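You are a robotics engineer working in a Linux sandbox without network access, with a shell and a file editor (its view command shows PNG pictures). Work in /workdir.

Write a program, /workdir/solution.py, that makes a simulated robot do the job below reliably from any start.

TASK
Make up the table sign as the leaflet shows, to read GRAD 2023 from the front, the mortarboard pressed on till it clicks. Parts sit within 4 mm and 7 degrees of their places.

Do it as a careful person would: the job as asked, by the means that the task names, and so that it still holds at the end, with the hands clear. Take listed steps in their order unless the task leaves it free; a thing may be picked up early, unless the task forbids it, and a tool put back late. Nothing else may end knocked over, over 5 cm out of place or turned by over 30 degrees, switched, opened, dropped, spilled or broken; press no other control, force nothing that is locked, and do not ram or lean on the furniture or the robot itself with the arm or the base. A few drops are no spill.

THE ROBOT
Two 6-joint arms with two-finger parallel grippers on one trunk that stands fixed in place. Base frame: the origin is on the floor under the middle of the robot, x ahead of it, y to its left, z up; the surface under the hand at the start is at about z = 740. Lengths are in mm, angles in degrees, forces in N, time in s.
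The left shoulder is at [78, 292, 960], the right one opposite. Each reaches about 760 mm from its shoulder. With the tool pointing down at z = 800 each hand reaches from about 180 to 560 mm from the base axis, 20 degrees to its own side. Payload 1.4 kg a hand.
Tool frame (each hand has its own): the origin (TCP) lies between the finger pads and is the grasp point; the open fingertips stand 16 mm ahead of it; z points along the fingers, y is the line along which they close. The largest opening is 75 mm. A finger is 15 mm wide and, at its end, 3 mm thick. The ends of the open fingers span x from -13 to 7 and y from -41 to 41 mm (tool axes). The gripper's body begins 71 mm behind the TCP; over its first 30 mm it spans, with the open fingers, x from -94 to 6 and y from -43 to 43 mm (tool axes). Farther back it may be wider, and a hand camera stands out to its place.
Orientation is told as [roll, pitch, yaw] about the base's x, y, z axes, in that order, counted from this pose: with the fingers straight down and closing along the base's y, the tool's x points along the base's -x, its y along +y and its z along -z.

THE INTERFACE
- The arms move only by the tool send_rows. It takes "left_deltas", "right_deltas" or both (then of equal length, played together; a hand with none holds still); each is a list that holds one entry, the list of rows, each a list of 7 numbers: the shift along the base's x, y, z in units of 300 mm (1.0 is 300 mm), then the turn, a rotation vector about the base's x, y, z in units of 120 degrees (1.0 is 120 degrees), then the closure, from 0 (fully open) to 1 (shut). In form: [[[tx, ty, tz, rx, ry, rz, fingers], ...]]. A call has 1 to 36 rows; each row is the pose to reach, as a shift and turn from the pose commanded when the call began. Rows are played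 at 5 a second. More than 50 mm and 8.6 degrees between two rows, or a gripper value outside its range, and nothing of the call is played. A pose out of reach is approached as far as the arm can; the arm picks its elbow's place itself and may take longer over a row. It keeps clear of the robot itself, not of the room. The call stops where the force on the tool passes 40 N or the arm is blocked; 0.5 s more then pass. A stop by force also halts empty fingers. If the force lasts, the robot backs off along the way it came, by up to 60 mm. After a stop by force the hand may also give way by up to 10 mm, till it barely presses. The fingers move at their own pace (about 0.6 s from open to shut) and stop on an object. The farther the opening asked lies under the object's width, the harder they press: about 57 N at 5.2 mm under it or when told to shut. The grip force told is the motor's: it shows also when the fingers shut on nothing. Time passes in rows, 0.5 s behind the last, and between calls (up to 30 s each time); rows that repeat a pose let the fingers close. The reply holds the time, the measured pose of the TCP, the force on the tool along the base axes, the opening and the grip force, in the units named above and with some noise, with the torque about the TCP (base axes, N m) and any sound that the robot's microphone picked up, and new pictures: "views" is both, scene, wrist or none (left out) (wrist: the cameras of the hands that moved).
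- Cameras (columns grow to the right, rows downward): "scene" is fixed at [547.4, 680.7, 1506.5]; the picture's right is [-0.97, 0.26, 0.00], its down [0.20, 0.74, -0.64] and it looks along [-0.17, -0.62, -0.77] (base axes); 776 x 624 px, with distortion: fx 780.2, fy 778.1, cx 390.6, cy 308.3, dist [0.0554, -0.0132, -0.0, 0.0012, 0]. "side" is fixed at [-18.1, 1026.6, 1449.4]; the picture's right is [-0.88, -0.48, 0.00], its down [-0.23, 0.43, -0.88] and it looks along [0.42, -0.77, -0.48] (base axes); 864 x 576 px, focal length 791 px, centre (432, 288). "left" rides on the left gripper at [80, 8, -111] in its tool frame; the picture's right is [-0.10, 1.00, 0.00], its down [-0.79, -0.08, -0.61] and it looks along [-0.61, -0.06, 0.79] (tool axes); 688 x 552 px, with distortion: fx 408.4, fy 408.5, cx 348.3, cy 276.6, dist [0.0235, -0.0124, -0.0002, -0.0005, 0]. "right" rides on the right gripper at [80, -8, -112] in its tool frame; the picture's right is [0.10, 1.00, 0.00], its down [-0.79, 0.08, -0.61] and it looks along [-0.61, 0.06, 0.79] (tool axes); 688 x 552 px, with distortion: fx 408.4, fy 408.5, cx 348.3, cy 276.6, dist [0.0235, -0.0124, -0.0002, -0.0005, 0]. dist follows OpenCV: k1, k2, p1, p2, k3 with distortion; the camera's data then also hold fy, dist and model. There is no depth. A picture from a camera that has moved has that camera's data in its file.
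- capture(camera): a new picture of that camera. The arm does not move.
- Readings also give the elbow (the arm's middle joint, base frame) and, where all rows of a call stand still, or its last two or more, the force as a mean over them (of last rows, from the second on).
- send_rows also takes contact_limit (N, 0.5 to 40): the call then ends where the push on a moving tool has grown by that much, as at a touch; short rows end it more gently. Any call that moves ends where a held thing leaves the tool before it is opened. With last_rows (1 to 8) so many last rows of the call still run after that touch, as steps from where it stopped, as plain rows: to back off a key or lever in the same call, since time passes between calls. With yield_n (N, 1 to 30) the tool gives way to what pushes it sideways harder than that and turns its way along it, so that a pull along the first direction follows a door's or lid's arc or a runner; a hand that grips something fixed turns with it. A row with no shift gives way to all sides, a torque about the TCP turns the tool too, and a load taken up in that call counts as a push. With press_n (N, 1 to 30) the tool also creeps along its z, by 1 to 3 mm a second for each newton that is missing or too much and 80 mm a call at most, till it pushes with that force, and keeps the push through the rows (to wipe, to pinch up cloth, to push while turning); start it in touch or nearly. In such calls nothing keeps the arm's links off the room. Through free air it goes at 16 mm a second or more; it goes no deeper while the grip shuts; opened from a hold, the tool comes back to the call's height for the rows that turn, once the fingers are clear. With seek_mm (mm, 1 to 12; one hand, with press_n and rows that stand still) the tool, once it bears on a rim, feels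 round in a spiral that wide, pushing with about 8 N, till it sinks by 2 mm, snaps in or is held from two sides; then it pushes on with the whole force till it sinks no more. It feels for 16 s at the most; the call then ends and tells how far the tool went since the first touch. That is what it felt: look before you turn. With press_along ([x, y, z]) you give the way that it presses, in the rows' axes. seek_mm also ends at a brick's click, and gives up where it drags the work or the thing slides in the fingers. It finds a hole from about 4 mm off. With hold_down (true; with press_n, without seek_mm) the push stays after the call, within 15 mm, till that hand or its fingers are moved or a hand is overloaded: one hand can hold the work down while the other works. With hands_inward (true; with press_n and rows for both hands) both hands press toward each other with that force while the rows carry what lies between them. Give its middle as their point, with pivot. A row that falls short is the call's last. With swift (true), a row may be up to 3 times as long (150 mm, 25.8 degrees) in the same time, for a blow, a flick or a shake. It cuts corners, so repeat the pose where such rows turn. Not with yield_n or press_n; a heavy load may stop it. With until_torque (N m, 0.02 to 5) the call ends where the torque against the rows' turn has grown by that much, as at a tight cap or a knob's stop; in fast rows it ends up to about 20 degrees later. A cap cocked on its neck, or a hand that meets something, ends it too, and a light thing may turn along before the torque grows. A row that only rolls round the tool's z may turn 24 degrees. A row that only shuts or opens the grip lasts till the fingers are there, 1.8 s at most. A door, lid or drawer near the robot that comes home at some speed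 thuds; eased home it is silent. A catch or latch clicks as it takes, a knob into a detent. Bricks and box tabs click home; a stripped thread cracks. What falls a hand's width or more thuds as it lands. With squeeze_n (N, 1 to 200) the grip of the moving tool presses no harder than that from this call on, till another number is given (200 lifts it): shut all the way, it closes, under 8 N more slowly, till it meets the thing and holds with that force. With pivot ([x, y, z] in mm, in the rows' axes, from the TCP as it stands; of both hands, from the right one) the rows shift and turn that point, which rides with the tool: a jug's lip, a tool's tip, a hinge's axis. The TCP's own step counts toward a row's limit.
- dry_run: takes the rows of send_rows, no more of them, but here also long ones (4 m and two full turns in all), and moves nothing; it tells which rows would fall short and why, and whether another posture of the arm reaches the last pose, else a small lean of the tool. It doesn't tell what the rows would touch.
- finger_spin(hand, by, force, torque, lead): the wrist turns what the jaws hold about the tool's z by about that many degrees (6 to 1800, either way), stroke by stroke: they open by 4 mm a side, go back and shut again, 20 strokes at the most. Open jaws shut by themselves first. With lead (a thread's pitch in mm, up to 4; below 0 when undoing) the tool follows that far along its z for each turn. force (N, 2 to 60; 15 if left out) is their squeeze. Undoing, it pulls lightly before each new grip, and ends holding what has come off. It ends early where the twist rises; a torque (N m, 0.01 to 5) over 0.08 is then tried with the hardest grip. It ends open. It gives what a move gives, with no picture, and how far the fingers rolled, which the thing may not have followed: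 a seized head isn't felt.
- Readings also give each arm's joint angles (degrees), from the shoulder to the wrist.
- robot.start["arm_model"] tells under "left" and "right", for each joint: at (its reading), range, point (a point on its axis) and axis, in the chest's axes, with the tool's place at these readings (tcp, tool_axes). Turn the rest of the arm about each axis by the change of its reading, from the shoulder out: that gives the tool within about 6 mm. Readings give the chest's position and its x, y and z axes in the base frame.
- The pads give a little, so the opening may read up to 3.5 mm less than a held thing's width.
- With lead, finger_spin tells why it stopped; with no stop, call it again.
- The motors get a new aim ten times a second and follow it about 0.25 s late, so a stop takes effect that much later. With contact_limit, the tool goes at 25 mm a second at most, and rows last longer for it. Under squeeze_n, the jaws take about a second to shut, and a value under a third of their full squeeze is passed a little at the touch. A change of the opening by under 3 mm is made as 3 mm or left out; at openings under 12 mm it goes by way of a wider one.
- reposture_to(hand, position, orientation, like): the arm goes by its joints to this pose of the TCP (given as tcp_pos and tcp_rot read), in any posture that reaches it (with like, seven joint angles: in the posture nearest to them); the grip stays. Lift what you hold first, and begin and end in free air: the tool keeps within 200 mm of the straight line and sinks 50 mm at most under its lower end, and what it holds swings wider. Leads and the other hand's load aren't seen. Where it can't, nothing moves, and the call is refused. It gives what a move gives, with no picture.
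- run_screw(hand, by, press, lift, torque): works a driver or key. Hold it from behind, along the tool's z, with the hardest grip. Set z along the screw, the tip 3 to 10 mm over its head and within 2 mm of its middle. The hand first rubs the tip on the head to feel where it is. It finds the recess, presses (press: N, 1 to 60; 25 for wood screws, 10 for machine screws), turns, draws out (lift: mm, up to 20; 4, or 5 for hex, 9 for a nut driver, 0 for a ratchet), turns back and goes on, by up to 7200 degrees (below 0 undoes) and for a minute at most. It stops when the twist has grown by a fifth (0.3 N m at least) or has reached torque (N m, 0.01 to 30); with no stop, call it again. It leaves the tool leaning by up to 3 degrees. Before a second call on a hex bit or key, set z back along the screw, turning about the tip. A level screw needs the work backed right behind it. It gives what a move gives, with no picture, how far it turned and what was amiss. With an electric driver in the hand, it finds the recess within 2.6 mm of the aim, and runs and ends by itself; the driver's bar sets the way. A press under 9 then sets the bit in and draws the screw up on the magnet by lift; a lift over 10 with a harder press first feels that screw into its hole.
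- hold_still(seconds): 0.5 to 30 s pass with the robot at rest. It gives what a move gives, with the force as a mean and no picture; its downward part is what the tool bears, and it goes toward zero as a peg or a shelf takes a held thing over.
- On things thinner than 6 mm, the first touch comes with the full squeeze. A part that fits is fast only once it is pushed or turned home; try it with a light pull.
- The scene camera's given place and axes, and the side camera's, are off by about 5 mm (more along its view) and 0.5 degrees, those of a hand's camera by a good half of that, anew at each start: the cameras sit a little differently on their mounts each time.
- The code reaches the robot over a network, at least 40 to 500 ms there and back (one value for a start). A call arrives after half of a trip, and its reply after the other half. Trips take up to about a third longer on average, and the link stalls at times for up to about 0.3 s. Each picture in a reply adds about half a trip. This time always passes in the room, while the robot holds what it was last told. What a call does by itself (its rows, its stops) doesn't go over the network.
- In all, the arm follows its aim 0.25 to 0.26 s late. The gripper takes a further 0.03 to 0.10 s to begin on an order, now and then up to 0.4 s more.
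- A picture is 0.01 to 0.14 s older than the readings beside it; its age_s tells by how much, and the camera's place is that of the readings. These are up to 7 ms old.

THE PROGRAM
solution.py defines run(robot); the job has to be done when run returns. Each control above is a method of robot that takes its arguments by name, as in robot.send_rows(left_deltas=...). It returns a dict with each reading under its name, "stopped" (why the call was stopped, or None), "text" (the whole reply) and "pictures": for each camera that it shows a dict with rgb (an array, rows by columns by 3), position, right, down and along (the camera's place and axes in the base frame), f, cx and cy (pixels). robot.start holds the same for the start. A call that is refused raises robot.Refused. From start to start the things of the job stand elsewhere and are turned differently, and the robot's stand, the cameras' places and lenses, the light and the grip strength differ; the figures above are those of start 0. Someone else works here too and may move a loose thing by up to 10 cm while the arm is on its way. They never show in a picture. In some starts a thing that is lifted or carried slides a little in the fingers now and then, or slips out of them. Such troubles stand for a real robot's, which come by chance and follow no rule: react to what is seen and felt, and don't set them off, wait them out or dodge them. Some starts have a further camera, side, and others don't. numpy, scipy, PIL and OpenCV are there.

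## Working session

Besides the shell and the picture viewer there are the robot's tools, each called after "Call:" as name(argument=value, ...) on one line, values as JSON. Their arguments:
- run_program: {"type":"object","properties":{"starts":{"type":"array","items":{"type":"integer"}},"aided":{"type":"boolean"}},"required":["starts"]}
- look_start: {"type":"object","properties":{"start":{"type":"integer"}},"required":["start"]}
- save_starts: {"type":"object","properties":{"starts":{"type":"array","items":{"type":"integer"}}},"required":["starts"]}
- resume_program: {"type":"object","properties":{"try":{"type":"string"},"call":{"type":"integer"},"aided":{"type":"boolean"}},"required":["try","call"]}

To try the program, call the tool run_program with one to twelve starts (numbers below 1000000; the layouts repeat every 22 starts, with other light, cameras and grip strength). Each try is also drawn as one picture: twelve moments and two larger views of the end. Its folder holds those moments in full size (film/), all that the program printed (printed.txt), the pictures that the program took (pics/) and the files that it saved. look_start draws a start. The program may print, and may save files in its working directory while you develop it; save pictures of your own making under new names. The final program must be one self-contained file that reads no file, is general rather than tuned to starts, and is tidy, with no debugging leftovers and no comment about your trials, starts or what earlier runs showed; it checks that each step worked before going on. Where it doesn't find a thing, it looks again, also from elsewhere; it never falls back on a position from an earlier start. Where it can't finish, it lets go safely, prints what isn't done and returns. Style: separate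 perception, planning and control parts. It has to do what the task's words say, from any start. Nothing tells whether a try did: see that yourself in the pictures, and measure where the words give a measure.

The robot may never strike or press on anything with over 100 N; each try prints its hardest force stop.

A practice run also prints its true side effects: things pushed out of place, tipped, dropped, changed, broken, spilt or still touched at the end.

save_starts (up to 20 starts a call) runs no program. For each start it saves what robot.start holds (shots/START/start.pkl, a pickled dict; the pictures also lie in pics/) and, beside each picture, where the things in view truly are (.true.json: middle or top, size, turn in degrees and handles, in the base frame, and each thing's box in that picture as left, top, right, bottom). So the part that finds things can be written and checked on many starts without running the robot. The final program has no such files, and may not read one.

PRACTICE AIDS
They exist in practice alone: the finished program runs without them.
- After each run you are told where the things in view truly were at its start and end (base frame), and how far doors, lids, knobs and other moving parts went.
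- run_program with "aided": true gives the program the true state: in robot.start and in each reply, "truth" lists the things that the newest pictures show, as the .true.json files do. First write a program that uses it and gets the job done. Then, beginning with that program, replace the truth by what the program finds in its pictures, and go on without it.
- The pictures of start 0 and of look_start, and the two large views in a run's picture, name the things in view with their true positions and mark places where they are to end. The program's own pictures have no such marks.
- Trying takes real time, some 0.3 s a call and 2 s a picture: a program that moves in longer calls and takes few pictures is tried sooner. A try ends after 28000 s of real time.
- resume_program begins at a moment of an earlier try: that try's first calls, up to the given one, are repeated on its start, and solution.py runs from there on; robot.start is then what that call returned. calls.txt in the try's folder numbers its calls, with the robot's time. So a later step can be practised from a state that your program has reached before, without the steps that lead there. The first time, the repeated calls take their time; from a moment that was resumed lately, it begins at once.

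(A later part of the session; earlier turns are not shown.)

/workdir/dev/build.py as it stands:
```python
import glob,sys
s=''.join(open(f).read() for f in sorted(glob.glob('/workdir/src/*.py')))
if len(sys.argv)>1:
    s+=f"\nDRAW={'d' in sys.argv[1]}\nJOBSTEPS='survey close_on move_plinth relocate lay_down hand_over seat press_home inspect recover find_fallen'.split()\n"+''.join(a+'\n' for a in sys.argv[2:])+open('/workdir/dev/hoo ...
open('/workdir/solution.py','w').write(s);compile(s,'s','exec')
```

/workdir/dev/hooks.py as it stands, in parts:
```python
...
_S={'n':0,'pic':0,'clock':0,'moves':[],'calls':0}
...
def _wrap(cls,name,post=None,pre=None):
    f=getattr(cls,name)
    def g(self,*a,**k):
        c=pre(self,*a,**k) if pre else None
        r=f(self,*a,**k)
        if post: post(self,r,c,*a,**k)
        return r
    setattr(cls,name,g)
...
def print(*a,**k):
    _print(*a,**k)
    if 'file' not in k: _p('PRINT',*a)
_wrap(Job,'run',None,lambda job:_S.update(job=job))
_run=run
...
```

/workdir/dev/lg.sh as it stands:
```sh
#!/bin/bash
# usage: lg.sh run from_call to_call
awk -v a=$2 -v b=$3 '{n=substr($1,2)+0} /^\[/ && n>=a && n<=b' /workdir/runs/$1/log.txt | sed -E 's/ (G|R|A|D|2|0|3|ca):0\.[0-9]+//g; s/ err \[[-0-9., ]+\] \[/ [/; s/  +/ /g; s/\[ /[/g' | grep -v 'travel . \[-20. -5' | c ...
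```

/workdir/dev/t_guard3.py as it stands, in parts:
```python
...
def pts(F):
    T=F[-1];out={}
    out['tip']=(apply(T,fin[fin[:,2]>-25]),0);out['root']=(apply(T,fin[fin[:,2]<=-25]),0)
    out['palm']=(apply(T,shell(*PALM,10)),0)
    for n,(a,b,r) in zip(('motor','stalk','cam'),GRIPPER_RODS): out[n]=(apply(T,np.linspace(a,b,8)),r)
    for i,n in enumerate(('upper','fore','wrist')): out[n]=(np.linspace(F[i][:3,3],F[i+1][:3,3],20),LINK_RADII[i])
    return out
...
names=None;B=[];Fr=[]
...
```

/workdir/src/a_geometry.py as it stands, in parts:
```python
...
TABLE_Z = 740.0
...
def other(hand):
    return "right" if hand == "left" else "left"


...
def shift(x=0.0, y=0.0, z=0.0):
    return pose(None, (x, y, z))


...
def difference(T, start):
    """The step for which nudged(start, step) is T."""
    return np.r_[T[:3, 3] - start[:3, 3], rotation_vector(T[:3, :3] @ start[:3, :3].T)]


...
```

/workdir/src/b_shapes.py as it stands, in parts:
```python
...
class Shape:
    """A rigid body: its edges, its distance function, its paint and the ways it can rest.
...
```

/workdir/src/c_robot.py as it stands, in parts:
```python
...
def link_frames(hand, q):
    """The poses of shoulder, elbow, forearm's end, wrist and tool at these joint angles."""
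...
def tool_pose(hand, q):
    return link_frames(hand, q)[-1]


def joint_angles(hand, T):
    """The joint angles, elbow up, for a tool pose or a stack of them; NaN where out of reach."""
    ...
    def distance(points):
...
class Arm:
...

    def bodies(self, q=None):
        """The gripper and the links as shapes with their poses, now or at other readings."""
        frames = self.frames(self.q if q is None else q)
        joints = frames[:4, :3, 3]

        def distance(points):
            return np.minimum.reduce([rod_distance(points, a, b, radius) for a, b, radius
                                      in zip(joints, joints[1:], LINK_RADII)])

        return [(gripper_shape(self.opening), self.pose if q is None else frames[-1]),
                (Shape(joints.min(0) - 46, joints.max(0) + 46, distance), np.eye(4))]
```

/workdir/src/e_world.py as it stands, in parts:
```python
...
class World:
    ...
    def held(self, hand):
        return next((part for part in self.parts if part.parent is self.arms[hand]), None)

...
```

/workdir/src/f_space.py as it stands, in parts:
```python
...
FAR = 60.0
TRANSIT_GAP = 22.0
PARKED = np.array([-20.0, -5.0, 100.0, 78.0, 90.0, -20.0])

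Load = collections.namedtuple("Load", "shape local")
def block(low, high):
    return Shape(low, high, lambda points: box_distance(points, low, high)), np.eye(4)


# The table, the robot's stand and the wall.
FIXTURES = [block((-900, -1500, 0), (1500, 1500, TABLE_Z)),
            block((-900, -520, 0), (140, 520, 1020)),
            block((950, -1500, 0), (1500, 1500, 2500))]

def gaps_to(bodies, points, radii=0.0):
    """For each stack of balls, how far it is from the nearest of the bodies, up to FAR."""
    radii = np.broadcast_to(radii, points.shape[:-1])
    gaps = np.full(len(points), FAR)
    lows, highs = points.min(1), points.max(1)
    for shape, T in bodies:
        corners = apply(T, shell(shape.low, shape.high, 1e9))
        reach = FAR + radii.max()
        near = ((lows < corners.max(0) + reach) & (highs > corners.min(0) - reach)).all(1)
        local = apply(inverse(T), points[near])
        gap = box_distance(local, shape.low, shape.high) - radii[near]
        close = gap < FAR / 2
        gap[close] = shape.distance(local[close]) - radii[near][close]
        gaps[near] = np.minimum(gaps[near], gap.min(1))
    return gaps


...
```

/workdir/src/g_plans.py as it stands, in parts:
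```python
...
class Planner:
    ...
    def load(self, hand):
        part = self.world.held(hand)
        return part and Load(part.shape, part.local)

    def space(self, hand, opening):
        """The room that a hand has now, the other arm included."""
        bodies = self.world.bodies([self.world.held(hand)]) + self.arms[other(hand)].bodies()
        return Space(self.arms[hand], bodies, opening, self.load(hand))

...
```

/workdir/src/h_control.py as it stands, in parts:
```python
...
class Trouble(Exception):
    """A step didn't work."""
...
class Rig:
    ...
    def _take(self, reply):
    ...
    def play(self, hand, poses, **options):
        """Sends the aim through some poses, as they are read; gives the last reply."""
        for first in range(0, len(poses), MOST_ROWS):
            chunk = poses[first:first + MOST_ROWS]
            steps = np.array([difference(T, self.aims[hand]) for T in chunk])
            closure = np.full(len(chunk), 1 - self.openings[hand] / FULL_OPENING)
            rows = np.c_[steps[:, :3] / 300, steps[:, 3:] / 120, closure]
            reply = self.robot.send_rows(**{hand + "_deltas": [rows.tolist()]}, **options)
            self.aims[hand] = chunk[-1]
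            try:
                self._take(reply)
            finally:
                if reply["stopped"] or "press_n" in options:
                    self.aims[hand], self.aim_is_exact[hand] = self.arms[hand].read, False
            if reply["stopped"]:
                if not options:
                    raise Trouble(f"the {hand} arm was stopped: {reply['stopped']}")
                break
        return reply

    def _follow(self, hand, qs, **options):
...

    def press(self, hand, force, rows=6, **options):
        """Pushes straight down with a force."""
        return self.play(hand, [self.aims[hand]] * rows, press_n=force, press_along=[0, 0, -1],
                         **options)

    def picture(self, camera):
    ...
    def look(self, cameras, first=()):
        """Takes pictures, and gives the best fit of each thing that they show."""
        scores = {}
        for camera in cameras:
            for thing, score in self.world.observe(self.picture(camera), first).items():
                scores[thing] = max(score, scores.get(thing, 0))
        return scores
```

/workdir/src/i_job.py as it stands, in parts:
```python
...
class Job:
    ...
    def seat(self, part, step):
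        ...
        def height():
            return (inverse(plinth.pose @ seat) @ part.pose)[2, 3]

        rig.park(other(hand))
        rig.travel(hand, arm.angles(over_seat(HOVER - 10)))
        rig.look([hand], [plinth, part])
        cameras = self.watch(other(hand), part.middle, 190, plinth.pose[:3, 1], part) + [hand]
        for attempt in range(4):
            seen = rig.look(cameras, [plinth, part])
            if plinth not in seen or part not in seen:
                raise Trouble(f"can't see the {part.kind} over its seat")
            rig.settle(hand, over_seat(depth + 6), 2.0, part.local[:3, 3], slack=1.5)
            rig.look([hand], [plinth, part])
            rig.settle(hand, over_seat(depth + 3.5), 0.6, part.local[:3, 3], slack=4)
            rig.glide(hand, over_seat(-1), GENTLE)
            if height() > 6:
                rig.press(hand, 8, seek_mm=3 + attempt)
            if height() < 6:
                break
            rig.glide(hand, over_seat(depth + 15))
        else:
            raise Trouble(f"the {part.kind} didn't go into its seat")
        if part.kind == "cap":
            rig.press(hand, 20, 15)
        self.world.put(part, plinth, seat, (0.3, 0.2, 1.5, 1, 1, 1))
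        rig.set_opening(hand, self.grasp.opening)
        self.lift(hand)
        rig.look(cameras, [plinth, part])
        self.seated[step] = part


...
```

```bash
cd /workdir; cat >> dev/t_guard3.py <<'EOF'
print()
res=[]
for k,h,T,oq,why,Ts in rows:
    if k!='arm': continue
    a=pts(link_frames(h,joint_angles(h,T)));b=pts(link_frames(other(h),oq))
    D=np.array([[cdist(a[i][0],b[j][0]).min()-a[i][1]-b[j][1] for j in names] for i in names]);i,j=np.unravel_index(D.argmin(),D.shape)
    O=tool_pose(other(h),oq)
    res.append((why[:4],round(D.min()),names[i],names[j],round(np.linalg.norm(O[:3,3]-T[:3,3])),round(np.linalg.norm(a['wrist'][0][-1]-b['wrist'][0][-1])),h[0],oq.round()[:2]))
for r in sorted(res,key=lambda r:r[4]):
    if r[0]!='free' or r[1]<25: print(*r,end=' | ')
EOF
python3 dev/t_guard3.py | tail -1 | sed -E 's/\[[^]]*\]//g; s/the /B/g; s/free/F/g'
```

```text
F 1 tip tip 53 234 l  | F -4 cam cam 55 257 r  | F -1 root motor 56 123 l  | F 21 tip tip 57 305 r  | F 17 root root 58 223 l  | F 8 cam wrist 58 210 l  | F 1 root root 58 223 l  | F -5 palm motor 60 136 r  | F -20 motor stalk 62 111 l  | F -2 root motor 63 166 l  | F 1 tip tip 66 180 r  | F -8 root motor 67 147 l  | F 2 root tip 67 226 l  | F 3 tip root 67 255 l  | F 4 tip tip 68 260 l  | F 3 palm cam 68 232 l  | F 1 root root 68 156 r  | F 0 palm motor 69 129 r  | F 1 tip tip 69 238 r  | F 1 tip root 71 169 r  | F 1 tip tip 71 215 l  | F 2 tip root 74 172 l  | F 8 tip root 74 236 r  | F 14 tip tip 74 273 l  | F -11 motor root 75 139 r  | F 9 root root 75 225 l  | F 14 root cam 75 248 l  | F -16 root motor 76 120 r  | F 1 tip palm 76 186 r  | F 2 tip root 77 230 l  | B -16 cam wrist 77 185 r  | B 1 tip root 77 131 r  | F 3 root root 77 208 r  | F 0 root root 77 187 l  | F 2 root root 79 153 r  |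 F 1 tip root 79 212 r  | F 1 tip root 79 162 r  | B -9 root motor 80 128 l  | F 0 tip root 80 199 l  | F -7 cam cam 80 172 l  | F 15 root cam 80 284 r  | F 2 tip root 80 196 r  | B -10 cam wrist 81 188 r  | F -6 root cam 81 260 r  | F -22 cam motor 82 148 r  | F 21 root root 82 244 r  | F 2 palm root 83 127 r  | F -15 palm cam 83 222 r  | F 1 root cam 85 267 l  | B -4 root motor 85 131 l  | F -4 root motor 86 155 l  | F 14 root root 86 258 l  | F -19 motor cam 87 132 l  | F 1 root palm 87 150 r  | F 12 tip tip 87 281 l  | B -18 fore wrist 87 111 l  | F 2 tip root 87 156 r  | F 3 tip root 87 246 l  | B -6 root wrist 88 148 l  | F 4 tip tip 88 254 l  | F 1 root root 88 192 l  | F 2 tip root 89 186 l  | F 3 root root 89 209 l  | F 4 root cam 89 295 r  | F 4 tip tip 89 227 l  | F -2 root wrist 90 154 r  | F 2 tip root 90 203 l  | F -6 palm cam 90 237 r  | F -2 cam stalk 90 154 l  | F 1 tip root 91 176 l  | F -1 root motor 91 165 r  | B 2 root root 92 136 r  | F 1 tip root 92 232 l  | F 2 root root 92 220 l  | F -1 root motor 92 113 r  | F 17 root root 93 214 l  | F -10 palm cam 94 185 l  | F 21 tip tip 94 278 r  | F -9 root cam 95 222 r  | B -13 root motor 95 129 r  | B -24 motor cam 96 173 r  | B 2 root root 96 175 r  | F 2 palm palm 97 158 l  | B -3 cam palm 97 150 l  | F 12 root cam 98 241 l  | B 1 root root 99 130 l  | B -16 motor cam 99 176 l  | F 8 root root 99 212 l  | F 2 cam wrist 100 204 l  | F 5 tip root 100 216 l  | F 21 root palm 100 200 l  | F 0 root motor 101 125 r  | B 2 root palm 101 130 l  | B -8 cam wrist 101 160 l  | B -2 root motor 102 134 r  | F -6 cam cam 102 131 r  | F 2 tip root 102 214 r  | B -6 wrist root 102 136 r  | B 1 root palm 102 148 l  | B 1 root root 103 128 l  | B 4 palm palm 103 143 l  | F 2 root root 103 123 r  | F 6 tip root 104 152 r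  | B -21 wrist cam 104 148 l  | F 1 root palm 104 132 l  | F -10 palm cam 105 166 l  | F 2 tip root 105 183 l  | B 1 root palm 105 132 r  | F 13 tip root 106 216 r  | F 2 root root 106 171 l  | F 1 root root 109 109 r  | B 1 root root 110 137 l  | B 5 tip root 111 207 l  | F 18 root palm 112 169 l  | B -9 root motor 112 147 l  | B 2 root root 112 165 l  | F 11 cam palm 115 150 l  | B -17 wrist cam 116 185 r  | B -5 root wrist 116 146 r  | F 19 tip tip 116 230 l  | B 0 palm stalk 117 120 l  | B 2 root tip 117 134 l  | F 12 tip root 117 222 l  | B 2 tip root 117 149 r  | F 2 root root 119 128 r  | B 3 tip root 122 159 r  | B -3 root motor 123 144 l  | B 5 root root 123 136 r  | B -14 root wrist 124 162 l  | B 15 root tip 125 219 r  | B 11 root root 127 210 r  | B 6 root root 128 135 l  | B -14 root motor 128 130 r  | F 6 tip root 128 266 l  | B 7 root root 129 203 l  | B 6 root root 130 148 l  | B 2 root root 132 157 l  | B 44 cam wrist 132 245 r  | B 3 root palm 136 145 l  | B 2 palm root 136 138 l  | B 10 root palm 136 183 r  | B 6 root root 136 181 r  | B 10 root palm 137 124 r  | B 15 tip root 140 229 l  | B 7 root root 140 131 r  | B 39 tip root 143 240 r  | B 16 tip root 145 221 r  | B 22 root root 146 186 r  | B 6 root palm 147 126 r  | F 2 root tip 148 171 r  | B 0 stalk root 149 134 l  | B 8 palm root 150 137 l  | B 5 root palm 150 144 r  | B 4 palm root 157 135 l  | B 20 root root 158 128 r  | B 49 cam wrist 159 241 r  | B 3 cam wrist 161 209 r  | B 27 wrist cam 162 225 l  | B 2 root root 162 138 r  | B 22 root root 166 130 l  | B 3 wrist cam 166 203 r  | F 9 root tip 167 179 l  | B 35 wrist root 168 146 l  | B -3 palm cam 168 128 r  | F 16 root root 168 159 r  | B 48 tip root 169 236 l  | B 2 cam motor 169 131 l  | B 43 cam wrist 170 242 r  | B 47 wrist cam 170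 244 r  | B 11 root palm 171 140 r  | B 26 root tip 173 230 l  | B 29 root root 173 145 r  | B 26 root root 175 129 l  | B -13 cam palm 176 133 r  | B 20 tip root 178 172 r  | B -7 palm cam 181 136 l  | B 46 wrist cam 181 235 r  | B 18 cam wrist 181 151 l  | F 22 palm root 182 160 l  | B 12 wrist cam 182 213 r  | B 44 tip palm 182 235 r  | B 33 root palm 184 185 r  | B 18 wrist cam 185 220 r  | B 51 palm wrist 186 200 r  | B 26 wrist wrist 187 132 r  | B 36 root palm 189 134 r  | B 5 root root 193 129 l  | B 35 wrist wrist 196 127 r  | B 37 root root 196 134 r  | B 8 wrist root 197 125 r  | B 10 palm root 197 131 r  | B 25 root wrist 198 165 l  | B 31 wrist palm 199 148 l  | B 4 root root 199 128 l  | B 26 root palm 201 150 l  | B 30 root wrist 202 200 l  | B 15 root root 204 130 r  | B 18 cam root 204 133 r  | B 25 cam palm 206 208 l  | B 49 root wrist 210 187 l  | B 19 cam wrist 211 198 l  | B 6 wrist root 211 149 r  | B 22 root wrist 212 202 l  | B 27 wrist cam 213 168 l  | B 46 root wrist 213 200 l  | B 51 wrist wrist 214 143 r  | B -6 cam root 214 143 r  | B 36 wrist cam 217 197 l  | B 50 cam wrist 217 248 r  | B 52 root wrist 218 233 r  | B 43 root wrist 219 189 r  | B 38 root root 220 138 r  | B 52 tip wrist 220 242 r  | B 38 wrist root 221 140 l  | B 49 wrist wrist 222 141 l  | B 51 cam wrist 223 249 r  | B -11 wrist root 224 172 r  | B 51 root palm 225 191 l  | B 60 wrist wrist 227 152 l  | B 29 wrist root 227 152 r  | B 28 wrist wrist 227 121 l  | B 18 wrist wrist 237 139 r  | B 6 cam root 241 137 l  | B 44 root palm 241 140 r  | B 52 root wrist 243 221 l  | B 39 wrist wrist 244 131 r  | B 33 root palm 244 157 r  | B 36 root palm 250 145 r  | 
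```

```bash
cd /workdir; dev/lg.sh 010_start1 105 150 220; echo; dev/lg.sh 010_start2 178 190 220; echo; dev/lg.sh 010_start4 192 202 220; ls runs/010_start1 | head -20
```

```text
[106 193] glide r 55.0 err [-1.6 0. -1.2 0. 0.2 0.4] F [1. -0.7 -1. ] w 30.1
[107 193] pic 51 left pl*:0.77 R*:0.75 Rseat[0. 0.1 0.1 0.1 0.2 0.1] 0.3s
[108 193] pic 52 right pl*:0.69 R*:0.92 Rseat[-0.1 0. -0.1 0. 0.1 0.2] 0.2s
[108 193] SURVEY
[111 201] pic 53 scene pl:0.84 0.2s
[112 201] pic 54 side pl:0.71 0.2s
[113 201] pic 55 left pl:0.72 0.1s
[114 201] pic 56 right 0.1s
[114 201] CLOSE_ON A right x[0, -5, 8]z[0.0, 0.77, 0.64]c-1o74 m93
[115 208] travel r [8. 42. 92. 8. 103. 18.] [578.8 -261. 815.3]
[116 208] pic 57 scene pl:0.84 0.2s
[117 208] pic 58 right A*:0.72 A[619.2 -268.6 747.8]@-104 0.1s
[117 208] confirm A True
[118 212] glide r 36.2 err [-0.6 0.1 -1.2 0.2 0.5 -0.1] F [-0.2 0.2 1. ] w 74.3
[119 212] pic 59 right A*:0.66 A[619.2 -268.6 747.8]@-104 0.1s
[120 214] glide r 18.7 err [-0.7 -0. 0.3 0.1 -0.1 -0.1] F [-0.7 -0.5 0.8] w 74.3
[121 215] grip r 52.0 51.2 True moved [-0. 0. -0.1 -0. -0. 0. ]
[122 217] !! send_rows stopped in row 5 (right hand): the held thing left the tool; the commanded pose is now the measured one ['stopped in row 5 (right hand): the held thing left the tool; the commanded pose is now the 
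[122 217] PRINT Trying again: the A slipped from the right hand.
[122 217] SURVEY
[125 221] pic 60 scene pl:0.85 ('NEW', ['A']) 0.9s
[126 221] pic 61 side pl:0.70 0.2s
[127 221] pic 62 left pl:0.73 0.1s
[128 221] pic 63 right 0.1s
[128 221] CLOSE_ON A right x[0, -5, 8]z[0.0, 0.77, 0.64]c-1o74 m93
[129 229] travel r [8. 41. 94. 7. 103. 18.] [572.6 -261.5 815.7]
[130 229] pic 64 scene pl:0.86 0.3s
[131 229] pic 65 right A*:0.73 A[614. -269.6 748. ]@-103 0.1s
[131 229] confirm A False
[131 229] PRINT Trying again: the A isn't where it was.
[131 229] SURVEY
[133 234] pic 66 scene pl:0.85 0.2s
[134 234] pic 67 side pl:0.71 0.2s
[135 234] pic 68 left pl:0.73 0.1s
[136 234] pic 69 right 0.1s
[136 234] CLOSE_ON A right x[0, 4, 8]z[-0.0, -0.94, 0.34]c-1o74 m114
[137 241] travel r [5. 57. 58. 46. 96. 19.] [576.9 -262.5 817. ]
[138 241] pic 70 scene pl:0.85 0.2s
[139 241] pic 71 right A*:0.79 A[613.9 -269.7 747.9]@76 0.1s
[139 241] confirm A False
[139 241] PRINT Trying again: the A isn't where it was.
[139 241] SURVEY
[141 247] pic 72 scene pl:0.85 0.2s
[142 247] pic 73 side pl:0.71 0.2s
[143 247] pic 74 left pl:0.73 0.1s
[144 247] pic 75 right 0.1s
[144 247] CLOSE_ON A right x[0, -5, 8]z[0.0, 0.77, 0.64]c-1o74 m93
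[145 254] travel r [8. 41. 94. 7. 104. 18.] [575. -261.5 816.7]
[146 254] pic 76 scene pl:0.84 0.2s
[147 254] pic 77 right A*:0.74 A[614. -269.7 747.9]@-104 0.1s
[147 254] confirm A False
[147 254] PRINT Trying again: the A isn't where it was.

[178 368] pic 80 right pl:0.79 0.1s
[178 368] CLOSE_ON A right x[0, -4, 8]z[0.0, 0.94, 0.34]c-1o74 m108
[179 376] travel r [11. 55. 60. 43. 80. -27.] [585.1 -194.2 815.9]
[180 376] pic 81 scene pl:0.78 0.2s
[181 376] pic 82 right A*:0.74 A[610.3 -166.6 747.8]@-49 0.1s
[181 376] confirm A True
[182 380] glide r 36.6 err [0.3 1.4 -0.7 -0. -0.2 0.3] F [-0.3 -0.1 1.1] w 73.5
[183 380] pic 83 right | MISS A[563.1 -213.3 748. ]@-55 0.5s
[184 383] glide r 55.0 err [0.4 0.4 0.5 0.1 -0. 0.2] F [-0.7 -0.2 -1.3] w 73.5
[184 383] PRINT Trying again: the A isn't where it was.
[184 383] SURVEY
[186 388] pic 84 scene pl:0.80 0.2s
[187 388] pic 85 side pl:0.71 0.2s
[188 388] pic 86 left pl:0.87 0.2s
[189 388] pic 87 right pl:0.77 0.1s
[189 388] CLOSE_ON A right x[0, -4, 8]z[0.0, 0.94, 0.34]c-1o62 m101
[190 395] travel r [7. 42. 85. 32. 81. -25.] [533.6 -238.3 818.4]

[192 341] pic 86 side pl:0.77 0.2s
[193 341] pic 87 left pl:0.87 0.1s
[194 341] pic 88 right pl:0.89 0.1s
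[194 341] CLOSE_ON 2 right x[0, -3, 8]z[0.0, 0.98, 0.17]c-1o58 m93
[195 348] travel r [13. 49. 71. 46. 89. 6.] [512.7 -193.8 815.9]
[196 348] pic 89 scene pl:0.93 ('LOST', ['2']) 2.0s
[197 348] pic 90 right | MISS ('NEW', ['2']) 2[515.6 -120.5 748. ]@-81 0.3s
[197 348] confirm 2 True
[197 348] PRINT Trying again: the 2 isn't where it was.
[197 348] SURVEY
[199 356] pic 91 scene pl:0.84 0.2s
[200 356] pic 92 side pl:0.77 0.2s
[201 356] pic 93 left pl:0.88 0.1s
[202 356] pic 94 right pl:0.89 0.1s
[202 356] CLOSE_ON 2 right x[0, -3, 8]z[0.0, 0.98, 0.17]c-1o58 m93
calls.txt
film
film.png
log.txt
moves.pkl
o001_scene.jpg
o002_side.jpg
o003_left.jpg
o004_right.jpg
o005_scene.jpg
o006_side.jpg
o007_left.jpg
o008_right.jpg
o009_scene.jpg
o010_left.jpg
o011_left.jpg
o012_left.jpg
o013_scene.jpg
o014_side.jpg
o015_left.jpg
```

```bash
cd /workdir; python3 - <<'EOF'
import pickle,collections
c=collections.Counter()
for r in ('010_start1','010_start2','010_start4','010_start9'):
    for m in pickle.load(open(f'runs/{r}/moves.pkl','rb')):
        for k,v in m[2].items():
            if not k.startswith(('left_','right_','chest','clock')) and v is not None: c[k,str(v)[:150]]+=1
for k,v in c.most_common(40): print(v,k)
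EOF
python3 - <<'EOF'
import re
def sub(f,a,b,n=1):
    s=open(f).read();assert s.count(a)>=1,(f,a);open(f,'w').write(s.replace(a,b) if n==0 else s.replace(a,b,n))
f='/workdir/src/f_space.py'
sub(f,'''# The table, the robot's stand and the wall.
FIXTURES = [block((-900, -1500, 0), (1500, 1500, TABLE_Z)),
            block((-900, -520, 0), (140, 520, 1020)),''','''# The table, the robot's stand and trunk, and the wall.
FIXTURES = [block((-900, -1500, 0), (1500, 1500, TABLE_Z)),
            block((-900, -560, 0), (170, 560, 880)),
            block((-900, -520, 0), (140, 520, 1020)),''')
f='/workdir/src/c_robot.py'
sub(f,'''    def bodies(self, q=None):
        """The gripper and the links as shapes with their poses, now or at other readings."""
        frames = self.frames(self.q if q is None else q)
        joints = frames[:4, :3, 3]
''','''    def bodies(self):
        """The gripper and the links as shapes with their poses."""
        joints = self.frames(self.q)[:4, :3, 3]
''')
sub(f,"self.pose if q is None else frames[-1]),","self.pose),")
f='/workdir/src/f_space.py'
sub(f,'''def gaps_to(bodies''','''def swollen(shape, by):
    return Shape(shape.low - by, shape.high + by, lambda points: shape.distance(points) - by)


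def gaps_to(bodies''')
sub(f,"TRANSIT_GAP = 22.0\n","TRANSIT_GAP = 22.0\nARM_BERTH = 18.0\n")
f='/workdir/src/g_plans.py'
sub(f,'''        bodies = self.world.bodies([self.world.held(hand)]) + self.arms[other(hand)].bodies()
''','''        bodies = self.world.bodies([self.world.held(hand)]) + [
            (swollen(shape, ARM_BERTH), T) for shape, T in self.arms[other(hand)].bodies()]
''')
EOF
```

```text
39 ("left joints allow a turn about the tool's z of", '[100.0, -150.0]')
39 ("right joints allow a turn about the tool's z of", '[150.0, -100.0]')
31 ("right joints allow a turn about the tool's z of", '[160.0, -80.0]')
29 ("left joints allow a turn about the tool's z of", '[100.0, -140.0]')
26 ("left joints allow a turn about the tool's z of", '[150.0, -90.0]')
20 ("right joints allow a turn about the tool's z of", '[110.0, -130.0]')
19 ("right joints allow a turn about the tool's z of", '[100.0, -140.0]')
19 ("right joints allow a turn about the tool's z of", '[100.0, -130.0]')
18 ("right joints allow a turn about the tool's z of", '[80.0, -160.0]')
17 ("right joints allow a turn about the tool's z of", '[150.0, -90.0]')
16 ("left joints allow a turn about the tool's z of", '[70.0, -170.0]')
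15 ("left joints allow a turn about the tool's z of", '[110.0, -130.0]')
15 ("left joints allow a turn about the tool's z of", '[60.0, -180.0]')
15 ("right joints allow a turn about the tool's z of", '[180.0, -60.0]')
13 ("right joints allow a turn about the tool's z of", '[120.0, -120.0]')
13 ("left joints allow a turn about the tool's z of", '[200.0, -40.0]')
13 ("left joints allow a turn about the tool's z of", '[80.0, -160.0]')
12 ("right joints allow a turn about the tool's z of", '[170.0, -70.0]')
10 ("left joints allow a turn about the tool's z of", '[70.0, -160.0]')
10 ("right joints allow a turn about the tool's z of", '[170.0, -60.0]')
9 ("left joints allow a turn about the tool's z of", '[110.0, -120.0]')
8 ("left joints allow a turn about the tool's z of", '[40.0, -190.0]')
8 ("left joints allow a turn about the tool's z of", '[180.0, -50.0]')
7 ("left joints allow a turn about the tool's z of", '[160.0, -70.0]')
7 ("left joints allow a turn about the tool's z of", '[120.0, -120.0]')
7 ("left joints allow a turn about the tool's z of", '[30.0, -40.0]')
7 ("left joints allow a turn about the tool's z of", '[20.0, -220.0]')
6 ("right joints allow a turn about the tool's z of", '[140.0, -110.0]')
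6 ("right joints allow a turn about the tool's z of", '[190.0, -50.0]')
6 ("left joints allow a turn about the tool's z of", '[90.0, -150.0]')
5 ("right joints allow a turn about the tool's z of", '[130.0, -110.0]')
5 ("left joints allow a turn about the tool's z of", '[150.0, -80.0]')
5 ("right joints allow a turn about the tool's z of", '[120.0, -110.0]')
5 ("left joints allow a turn about the tool's z of", '[10.0, -40.0]')
5 ("right joints allow a turn about the tool's z of", '[20.0, -230.0]')
4 ("right joints allow a turn about the tool's z of", '[180.0, -50.0]')
4 ("right joints allow a turn about the tool's z of", '[110.0, -120.0]')
4 ("right joints allow a turn about the tool's z of", '[10.0, -80.0]')
4 ("left joints allow a turn about the tool's z of", '[220.0, -30.0]')
4 ("left joints allow a turn about the tool's z of", '[170.0, -70.0]')
```

```bash
cd /workdir; python3 - <<'EOF'
def sub(f,a,b,n=1):
    s=open(f).read();assert s.count(a)>=1,(f,a);open(f,'w').write(s.replace(a,b) if n==0 else s.replace(a,b,n))
f='/workdir/src/h_control.py'
sub(f,'''            self.aims[hand] = chunk[-1]
            try:
                self._take(reply)
            finally:
                if reply["stopped"] or "press_n" in options:
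                    self.aims[hand], self.aim_is_exact[hand] = self.arms[hand].read, False
            if reply["stopped"]:
                if not options:
                    raise Trouble(f"the {hand} arm was stopped: {reply['stopped']}")
                break
        return reply
''','''            self.aims[hand] = chunk[-1]
            stop = reply["stopped"] or next((key for key in reply if "out of reach" in key), None)
            try:
                self._take(reply)
            finally:
                if stop:
                    self.aims[hand], self.aim_is_exact[hand] = self.arms[hand].read, False
            if stop:
                raise Trouble(f"the {hand} arm didn't get there: {stop}")
        return reply
''')
sub(f,'''    def press(self, hand, force, rows=6, **options):
        """Pushes straight down with a force."""
        return self.play(hand, [self.aims[hand]] * rows, press_n=force, press_along=[0, 0, -1],
                         **options)
''','''    def press(self, hand):
        """Presses straight down, harder and harder, and tells whether something clicked."""
        aim = self.aims[hand]
        T0=self.arms[hand].pose
        for depth in range(6, 70, 6):
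            reply = self.play(hand, [shift(z=3 - depth) @ aim] + [shift(z=-depth) @ aim] * 2)
            print(depth,difference(self.arms[hand].pose,T0),self.arms[hand].force,{k:v for k,v in reply.items() if not k.startswith(('left','right','chest','clock','text','pictures'))})
            if "click" in reply["text"] or abs(self.arms[hand].force[2])>33:
                break
        self.play(hand, [shift(z=-d) @ aim for d in np.linspace(depth, 0, 8)] + [aim])
        print('back',difference(self.arms[hand].pose,T0),self.arms[hand].force)
''')
f='/workdir/src/i_job.py'
sub(f,'''            if height() > 6:
                rig.press(hand, 8, seek_mm=3 + attempt)
''','')
sub(f,'''            rig.press(hand, 20, 15)
''','''            rig.look(cameras, [plinth, part])
            rig.press(hand)
            rig.look(cameras, [plinth, part])
''')
f='/workdir/dev/hooks.py'
sub(f,"_wrap(Job,'run',None,lambda job:_S.update(job=job))","""def _begin(job):
    _S.update(job=job)
    if globals().get('CAP_ONLY'):
        for i in range(8): job.seated[i]=job.world.parts[i]
_wrap(Job,'run',None,_begin)""")
EOF
python3 dev/build.py d MOST_TROUBLES=3 CAP_ONLY=1
```

```text
(no output)
```

Call:
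run_program(starts=[4,1,9])

```text
start 4: the program ran to its end; ended at 19 s after 16 calls; force stops 0; side effects: none; picture: runs/012_start4/film.png
truly, at the start (base frame, mm): sign plinth middle [372.0, -19.0, 779.0], turned -152.0 degrees; g-shaped letter middle [577.0, -365.0, 748.0], turned -94.0 degrees; r-shaped letter middle [626.0, 142.0, 748.0], turned -81.0 degrees; a-shaped letter middle [568.0, -265.0, 748.0], turned -89.0 degrees; d-shaped letter middle [621.0, 262.0, 748.0], turned -105.0 degrees; two-shaped numeral middle [546.0, -187.0, 748.0], turned -83.0 degrees; zero-shaped numeral middle [512.0, 269.0, 748.0], turned -111.0 degrees; two-shaped numeral middle [413.0, 164.0, 748.0], turned -89.0 degrees; three-shaped numeral middle [452.0, -252.0, 748.0], turned -102.0 degrees; mortarboard middle [329.0, -245.0, 751.0], turned -15.0 degrees
truly, at the end (base frame, mm): sign plinth middle [372.0, -19.0, 779.0], turned -152.0 degrees; g-shaped letter middle [577.0, -365.0, 748.0], turned -94.0 degrees; r-shaped letter middle [626.0, 142.0, 748.0], turned -81.0 degrees; a-shaped letter middle [568.0, -265.0, 748.0], turned -89.0 degrees; d-shaped letter middle [621.0, 262.0, 748.0], turned -105.0 degrees; two-shaped numeral middle [546.0, -187.0, 748.0], turned -83.0 degrees; zero-shaped numeral middle [512.0, 269.0, 748.0], turned -111.0 degrees; two-shaped numeral middle [413.0, 164.0, 748.0], turned -89.0 degrees; three-shaped numeral middle [452.0, -252.0, 748.0], turned -102.0 degrees; mortarboard middle [329.0, -245.0, 751.0], turned -15.0 degrees
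Trying again: found no way to bring the plinth within reach.
Trying again: found no way to bring the plinth within reach.
Trying again: found no way to bring the plinth within reach.
calls 16 pics 16 clock 13 cpu 10

start 1: the program ran to its end; ended at 92 s after 62 calls; force stops 0; side effects: none; picture: runs/012_start1/film.png
truly, at the start (base frame, mm): sign plinth middle [450.0, -1.0, 779.0], turned 180.0 degrees; g-shaped letter middle [576.0, -414.0, 748.0], turned -90.0 degrees; r-shaped letter middle [584.0, 134.0, 748.0], turned -79.0 degrees; a-shaped letter middle [624.0, -264.0, 748.0], turned -104.0 degrees; d-shaped letter middle [701.0, 173.0, 748.0], turned -101.0 degrees; two-shaped numeral middle [509.0, -206.0, 748.0], turned -89.0 degrees; zero-shaped numeral middle [480.0, 217.0, 748.0], turned -76.0 degrees; two-shaped numeral middle [583.0, 229.0, 748.0], turned -124.0 degrees; three-shaped numeral middle [380.0, -248.0, 748.0], turned -88.0 degrees; mortarboard middle [392.0, -150.0, 751.0], turned -138.0 degrees
truly, at the end (base frame, mm): sign plinth middle [450.0, -1.0, 779.0], turned 180.0 degrees; g-shaped letter middle [576.0, -414.0, 748.0], turned -90.0 degrees; r-shaped letter middle [584.0, 134.0, 748.0], turned -79.0 degrees; a-shaped letter middle [624.0, -264.0, 748.0], turned -104.0 degrees; d-shaped letter middle [701.0, 173.0, 748.0], turned -101.0 degrees; two-shaped numeral middle [509.0, -206.0, 748.0], turned -89.0 degrees; zero-shaped numeral middle [480.0, 217.0, 748.0], turned -76.0 degrees; two-shaped numeral middle [583.0, 229.0, 748.0], turned -124.0 degrees; three-shaped numeral middle [380.0, -248.0, 748.0], turned -88.0 degrees; mortarboard middle [346.0, 38.0, 791.0], turned 180.0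 degrees
6 [ 0.1  0.1 -0.2 -0.   0.  -0. ] [-0.7 -2.4  5.1] {'stopped': None}
12 [-0.  -0.1 -0.7 -0.   0.  -0. ] [-1.6 -1.   7.5] {'stopped': None}
18 [-0. -0. -1. -0.  0. -0.] [-0.6 -1.4 10.1] {'stopped': None}
24 [-0.  -0.  -1.3 -0.   0.  -0. ] [-1.4 -0.9 12.9] {'stopped': None}
30 [-0.  -0.  -1.7 -0.   0.  -0. ] [-1.4 -0.2 14.2] {'stopped': None}
36 [ 0.1  0.2 -1.9 -0.   0.  -0.1] [-3.  -1.8 17.8] {'stopped': None}
42 [ 0.2  0.2 -2.3 -0.   0.  -0.1] [-3.1 -2.1 19.4] {'stopped': None}
48 [-0.1  0.2 -3.5 -0.   0.1 -0.1] [-3.1 -4.6 22.5] {'stopped': None, 'heard': 'snap'}
54 [-0.1  0.2 -3.9 -0.   0.1  0. ] [-5.1 -5.4 23. ] {'stopped': None}
60 [ 0.2  0.1 -4.2 -0.   0.   0. ] [-4.2 -5.3 27.4] {'stopped': None}
66 [ 0.2  0.1 -4.4 -0.   0.   0.2] [-6.  -6.1 27.8] {'stopped': None}
back [ 0.1 -0.6 -1.9 -0.2 -0.   0.3] [-3.8 -3.5  1.5]
calls 62 pics 25 clock 92 cpu 14

start 9: the program ran to its end; ended at 135 s after 72 calls; force stops 0; side effects: none; picture: runs/012_start9/film.png
truly, at the start (base frame, mm): sign plinth middle [572.0, -80.0, 779.0], turned -93.0 degrees; g-shaped letter middle [589.0, -405.0, 748.0], turned -128.0 degrees; r-shaped letter middle [629.0, 157.0, 748.0], turned -97.0 degrees; a-shaped letter middle [565.0, -310.0, 748.0], turned -92.0 degrees; d-shaped letter middle [584.0, 256.0, 748.0], turned -100.0 degrees; two-shaped numeral middle [329.0, -236.0, 748.0], turned -76.0 degrees; zero-shaped numeral middle [467.0, 241.0, 748.0], turned -75.0 degrees; two-shaped numeral middle [479.0, 168.0, 748.0], turned -92.0 degrees; three-shaped numeral middle [402.0, -310.0, 748.0], turned -83.0 degrees; mortarboard middle [424.0, -169.0, 751.0], turned -11.0 degrees
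truly, at the end (base frame, mm): sign plinth middle [572.0, -80.0, 779.0], turned -93.0 degrees; g-shaped letter middle [589.0, -405.0, 748.0], turned -128.0 degrees; r-shaped letter middle [629.0, 157.0, 748.0], turned -97.0 degrees; a-shaped letter middle [565.0, -310.0, 748.0], turned -92.0 degrees; d-shaped letter middle [584.0, 256.0, 748.0], turned -100.0 degrees; two-shaped numeral middle [329.0, -236.0, 748.0], turned -76.0 degrees; zero-shaped numeral middle [467.0, 241.0, 748.0], turned -75.0 degrees; two-shaped numeral middle [479.0, 168.0, 748.0], turned -92.0 degrees; three-shaped numeral middle [402.0, -310.0, 748.0], turned -83.0 degrees; mortarboard middle [531.0, -134.0, 775.0], turned -92.0 degrees
6 [-0.2 -0.4 -6.7 -0.1  0.1 -0.1] [-0.5 -0.2  0.3] {'stopped': None}
12 [ -0.2  -0.7 -11.4  -0.1   0.   -0.2] [ 0.1 -0.1  0.5] {'stopped': None}
18 [  1.8   0.1 -13.    0.1  -0.5  -0.1] [-0.5  0.   6.3] {'stopped': None}
24 [  4.2   1.1 -13.4   0.3  -1.1  -0.1] [-0.7  0.3  6.5] {'stopped': None}
30 [  4.5   1.1 -14.    0.3  -1.1  -0.1] [-3.9 -1.8  7.9] {'stopped': None}
36 [  8.7   2.3 -14.1   0.6  -2.2  -0.2] [-6.4 -1.4 10.3] {'stopped': None}
42 [  8.8   2.1 -14.9   0.5  -2.2  -0.2] [-6.4 -0.8 13.3] {'stopped': None}
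48 [  9.    1.9 -15.5   0.5  -2.3  -0.3] [-6.8 -1.3 15.8] {'stopped': None}
54 [  9.3   1.5 -16.3   0.3  -2.3  -0.3] [-9.7 -1.6 19.4] {'stopped': None}
60 [  9.3   0.6 -17.2   0.1  -2.4  -0.5] [-11.5  -2.6  21.1] {'stopped': None}
66 [  9.8   0.7 -17.5   0.1  -2.4  -0.5] [-13.   -2.6  24.2] {'stopped': None}
back [  0.2  -2.3 -13.   -0.6  -0.1  -0.4] [ 1.9  0.8 -1.2]
calls 72 pics 32 clock 135 cpu 46
```

```bash
cd /workdir; dev/lg.sh 012_start9 0 80 200 | grep -v PRINT; dev/lg.sh 012_start1 25 80 200 | grep -v PRINT
```

```text
[0 0] pic 1 scene ('NEW', ['plinth', 'G', 'R', 'A', '2', '0', '3']) 6.0s
[0 0] pic 2 side pl:0.82 ('NEW', ['D', '2']) 2.4s
[0 0] pic 3 left pl:0.73 0.2s
[0 0] pic 4 right pl:0.72 ('NEW', ['cap']) 0.9s
[0 0] SURVEY
[5 17] pic 5 scene pl:0.88 ('LOST', ['cap']) 2.6s
[6 17] pic 6 side pl:0.83 1.6s
[7 17] pic 7 left pl:0.70 0.2s
[8 17] pic 8 right pl:0.60 ('NEW', ['cap']) 1.6s
[8 17] CLOSE_ON cap right x[0, 2, 15]z[-0.0, 0.5, -0.87]c-1o64 m51
[9 28] travel r [15. 24. 115. 23. 64. -60.] [417.6 -207.3 820.6]
[10 28] pic 9 scene pl:0.89 ('LOST', ['cap']) 2.1s
[11 28] pic 10 right | MISS ('NEW', ['cap']) cap[420.3 -202.3 751.1]@-11 1.1s
[11 28] confirm cap True
[12 33] glide r 31.9 err [-0.1 1.1 -0.4 0.2 -0.2 -0.1] F [0.5 0.2 0.7] w 64.0
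[13 33] pic 11 right ca*:0.82 cap[420.3 -202.4 751.1]@-11 0.3s
[14 35] glide r 19.7 err [0.4 0.9 0.2 0. -0.3 0.1] F [-0.5 0. 1.6] w 64.0
[15 36] grip r 54.0 53.0 True moved [-0.9 -0.1 -1.4 -0. 0.3 0.1]
[16 38] glide r 55.0 err [-1.8 -0.9 -2.5 -0.4 0.5 -0.1] F [1.2 0. -1.5] w 53.0
[17 38] pic 12 right ca*:0.71 capheld[2.9 -0.4 -4.2 0.5 0.7 0.2] 0.7s
[17 38] LAY_DOWN cap 8 
[18 42] travel r [27. 33. 101. 40. 61. -82.] [399.3 -120.1 814.1]
[19 42] pic 13 right ca*:0.72 pl:0.59 capheld[3.1 -0.4 -4.4 0.7 0.9 0.3] 0.3s
[20 44] glide r 54.6 err [-2.1 1.2 1.8 -0.4 0.1 0.4] F [-1.2 -0.4 2.7] w 53.0
[21 46] glide r 3.0 err [-1.7 0.9 1.6 0.6 0.4 0.1] F [-1.6 -0.4 3.6] w 53.0
[22 47] glide r 2.4 err [-0.9 0.8 1.6 0.4 0.5 -0.4] F [-1.1 -1. 3.5] w 53.0
[24 51] glide r 55.0 err [-1.6 -1.2 -2.2 -0.2 0.2 0.1] F [0.2 0.1 -0.8] w 64.0
[25 51] pic 14 right ca*:0.83 pl:0.55 cap[397.6 -119.7 751. ]@20 0.2s
[25 51] SURVEY
[27 56] pic 15 scene pl:0.88 ('LOST', ['cap']) 2.6s
[28 56] pic 16 side pl:0.81 1.7s
[29 56] pic 17 left pl:0.71 0.2s
[30 56] pic 18 right pl:0.56 ('NEW', ['cap']) 1.6s
[30 56] CLOSE_ON cap right x[0, 2, 15]z[-0.0, 0.5, -0.87]c-1o64 m51
[31 67] travel r [28. 32. 101. 39. 62. -80.] [400.8 -119.7 816.7]
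[32 67] pic 19 scene pl:0.87 ('LOST', ['A', 'cap']) 3.0s
[33 67] pic 20 right pl:0.57 | MISS ('NEW', ['cap']) cap[397.9 -119.2 751. ]@20 0.8s
[33 67] confirm cap True
[34 73] glide r 33.2 err [0.2 1.3 -0.1 0.1 -0.4 -0. ] F [-0.1 -0.4 1. ] w 64.0
[35 73] pic 21 right ca*:0.80 cap[397.8 -119.5 751.1]@20 0.1s
[36 75] glide r 20.3 err [-2.7 0.2 -2.2 -0.2 0.3 0.4] F [-0.6 -0.4 1.1] w 64.0
[37 76] glide r 3.5 err [-0.8 -0.8 -1.9 -0.1 0.2 -0. ] F [0.5 0.2 -0.6] w 64.0
[38 78] glide r 2.2 err [-0. -0.5 0.2 -0.1 0.1 -0.3] F [0.6 0.9 -2.1] w 64.0
[39 80] grip r 54.0 53.0 True moved [0.1 0. 0.1 0. -0. 0. ]
[40 81] glide r 55.0 err [-0.7 0.2 -1.8 -0.1 0.2 0. ] F [0.2 0.7 -1.7] w 53.0
[41 81] pic 22 right ca*:0.69 pl:0.59 capheld[1.1 -0.1 -2.3 0.7 0.3 0. ] 0.6s
[41 81] SEAT cap 8
[42 88] travel r [23. 36. 89. 22. 103. 24.] [524.6 -169.1 845.2]
[43 88] pic 23 right pl*:0.66 | MISS capseat[-3.2 -1.8 46.2 0. 0.5 0.2] 1.1s
[44 93] travel l [36. 9. 125. -0. 73. 85.] [365.5 -5.7 929.1]
[45 93] pic 24 left pl*:0.62 | MISS capseat[-3.1 -1.7 45.9 0. 0.5 0.2] 1.0s
[46 93] pic 25 right pl*:0.66 ca*:0.57 capseat[-3.1 -1.9 45.8 -0.5 0.5 0. ] 1.0s
[47 97] glide r 26.6 err [1. -0.1 1.9 -0.1 0.1 -0.1] F [-1.4 -0.1 1.7] w 53.0
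[48 97] pic 26 right pl*:0.67 | MISS capseat[-0.8 0.9 21.5 -0.1 -0.1 -0.2] 1.1s
[49 100] glide r 4.7 err [0.6 -0.1 -1. 0. 0.1 0.3] F [-0.9 0.1 1. ] w 53.0
[50 102] glide r 17.1 err [-0.9 -0.9 0. 0.1 0.2 0. ] F [-0.2 -0.4 2.4] w 53.0
[51 102] pic 27 left | MISS capseat[0.9 -0.9 -1. -0.2 0.1 0. ] 1.3s
[52 102] pic 28 right pl*:0.76 ca*:0.57 capseat[1. -1.1 -0.9 -0.3 0. -0.1] 0.8s
[64 119] press r () {} moved [0.2 -2.3 -13. -0.6 -0.1 -0.4] F [1.9 0.8 -1.2]
[65 119] pic 29 left | MISS capseat[3.6 -0.7 -13.9 -0.2 -0.6 -0.5] 1.1s
[66 119] pic 30 right pl*:0.77 ca*:0.63 capseat[1.9 -2.8 -13.3 -0.1 -0.6 -0.5] 0.7s
[68 125] glide r 55.0 err [-2.9 -1.9 -3.9 -0.5 0.7 -0.1] F [-0.1 -0.3 -1.5] w 64.0
[69 125] pic 31 left pl*:0.58 | MISS capseat[-0. 0. 0. -0. -0. 0.] 1.1s
[70 125] pic 32 right pl*:0.66 ca*:0.82 capseat[1.8 -1.2 -13.6 0.3 -0.1 0.3] 1.0s
[25 41] pic 16 right pl*:0.91 ca*:0.82 capseat[1.2 1.2 17.9 0.5 -0.2 -0.2] 0.2s
[26 43] glide r 1.8 err [-1.2 0.2 -0.9 0. 0.2 0.2] F [2.7 2.5 -0.8] w 53.1
[27 44] glide r 1.5 err [-0.6 0.9 1.6 0. 0.2 0.1] F [-1.2 -1.5 -0.3] w 53.1
[28 46] glide r 1.9 err [0.5 0.6 0. 0.1 -0.2 -0.1] F [1.4 2.2 0.2] w 53.1
[29 47] glide r 0.8 err [-1.1 -0.3 -1.3 -0. 0.2 0. ] F [2.1 0.9 -0.9] w 53.1
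[30 48] glide r 1.7 err [-0.3 -1. -0.3 -0.2 0. 0. ] F [1. 2.1 -0.7] w 53.1
[31 50] glide r 1.0 err [0.9 0.8 1.4 0.2 -0. 0. ] F [0.6 1.2 -1.7] w 53.1
[32 52] glide r 19.4 err [2.8 3. 15.2 0.9 -0.6 -0. ] F [2.1 2.2 8.3] w 53.1
[33 54] glide r 14.9 err [-0.4 -1.8 -3.7 -0.6 0.3 -0.2] F [-0.2 0.5 -0.3] w 53.1
[34 54] pic 17 left pl*:0.78 ca*:0.62 capseat[0.6 1.6 24.4 -0.2 -0.4 -0.1] 0.3s
[35 54] pic 18 right pl*:0.89 ca*:0.83 capseat[0.7 1.7 24.7 0.5 -0.3 -0.1] 0.2s
[36 56] glide r 5.5 err [0.8 2.2 1.9 0.4 -0. -0. ] F [0.8 0.3 0.8] w 53.1
[37 57] glide r 3.0 err [-1.1 -1.2 -2.1 -0.3 -0. 0.1] F [-0.8 0.6 0. ] w 53.1
[38 57] pic 19 right pl*:0.91 ca*:0.84 capseat[1. 1.4 17.5 0.4 0. 0. ] 0.1s
[39 59] glide r 1.7 err [0.1 0.4 0.5 0.1 -0.2 0. ] F [-2.1 -2.5 0.6] w 53.1
[40 61] glide r 18.5 err [-0.3 0.4 3.8 0.1 -0. 0.1] F [-2.1 -2.3 2.5] w 53.1
[41 61] pic 20 left pl*:0.79 ca*:0.63 capseat[0.1 -0.7 2.8 -1.4 0.1 0.1] 0.3s
[42 61] pic 21 right pl*:0.86 ca*:0.87 capseat[0.1 -0.2 3.1 -0.1 0.1 0. ] 0.2s
[54 78] press r () {} moved [0.1 -0.6 -1.9 -0.2 -0. 0.3] F [-3.8 -3.5 1.5]
[55 78] pic 22 left pl*:0.82 ca*:0.65 capseat[-0.2 -0.6 1. -2.2 0.1 0.3] 0.3s
[56 78] pic 23 right pl*:0.88 ca*:0.89 capseat[-0. 0.1 2. -0. -0.1 -0.3] 0.1s
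[58 83] glide r 55.0 err [-2.6 0.4 -2.5 0.1 0.7 0.1] F [-1. -0.7 -1. ] w 64.1
[59 83] pic 24 left pl*:0.78 ca*:0.68 capseat[-0. -0. 2.1 0.9 0.4 -0. ] 0.3s
[60 83] pic 25 right pl*:0.93 ca*:0.90 capseat[-0.1 0. 2. 0.5 0.1 -0.1] 0.1s
```

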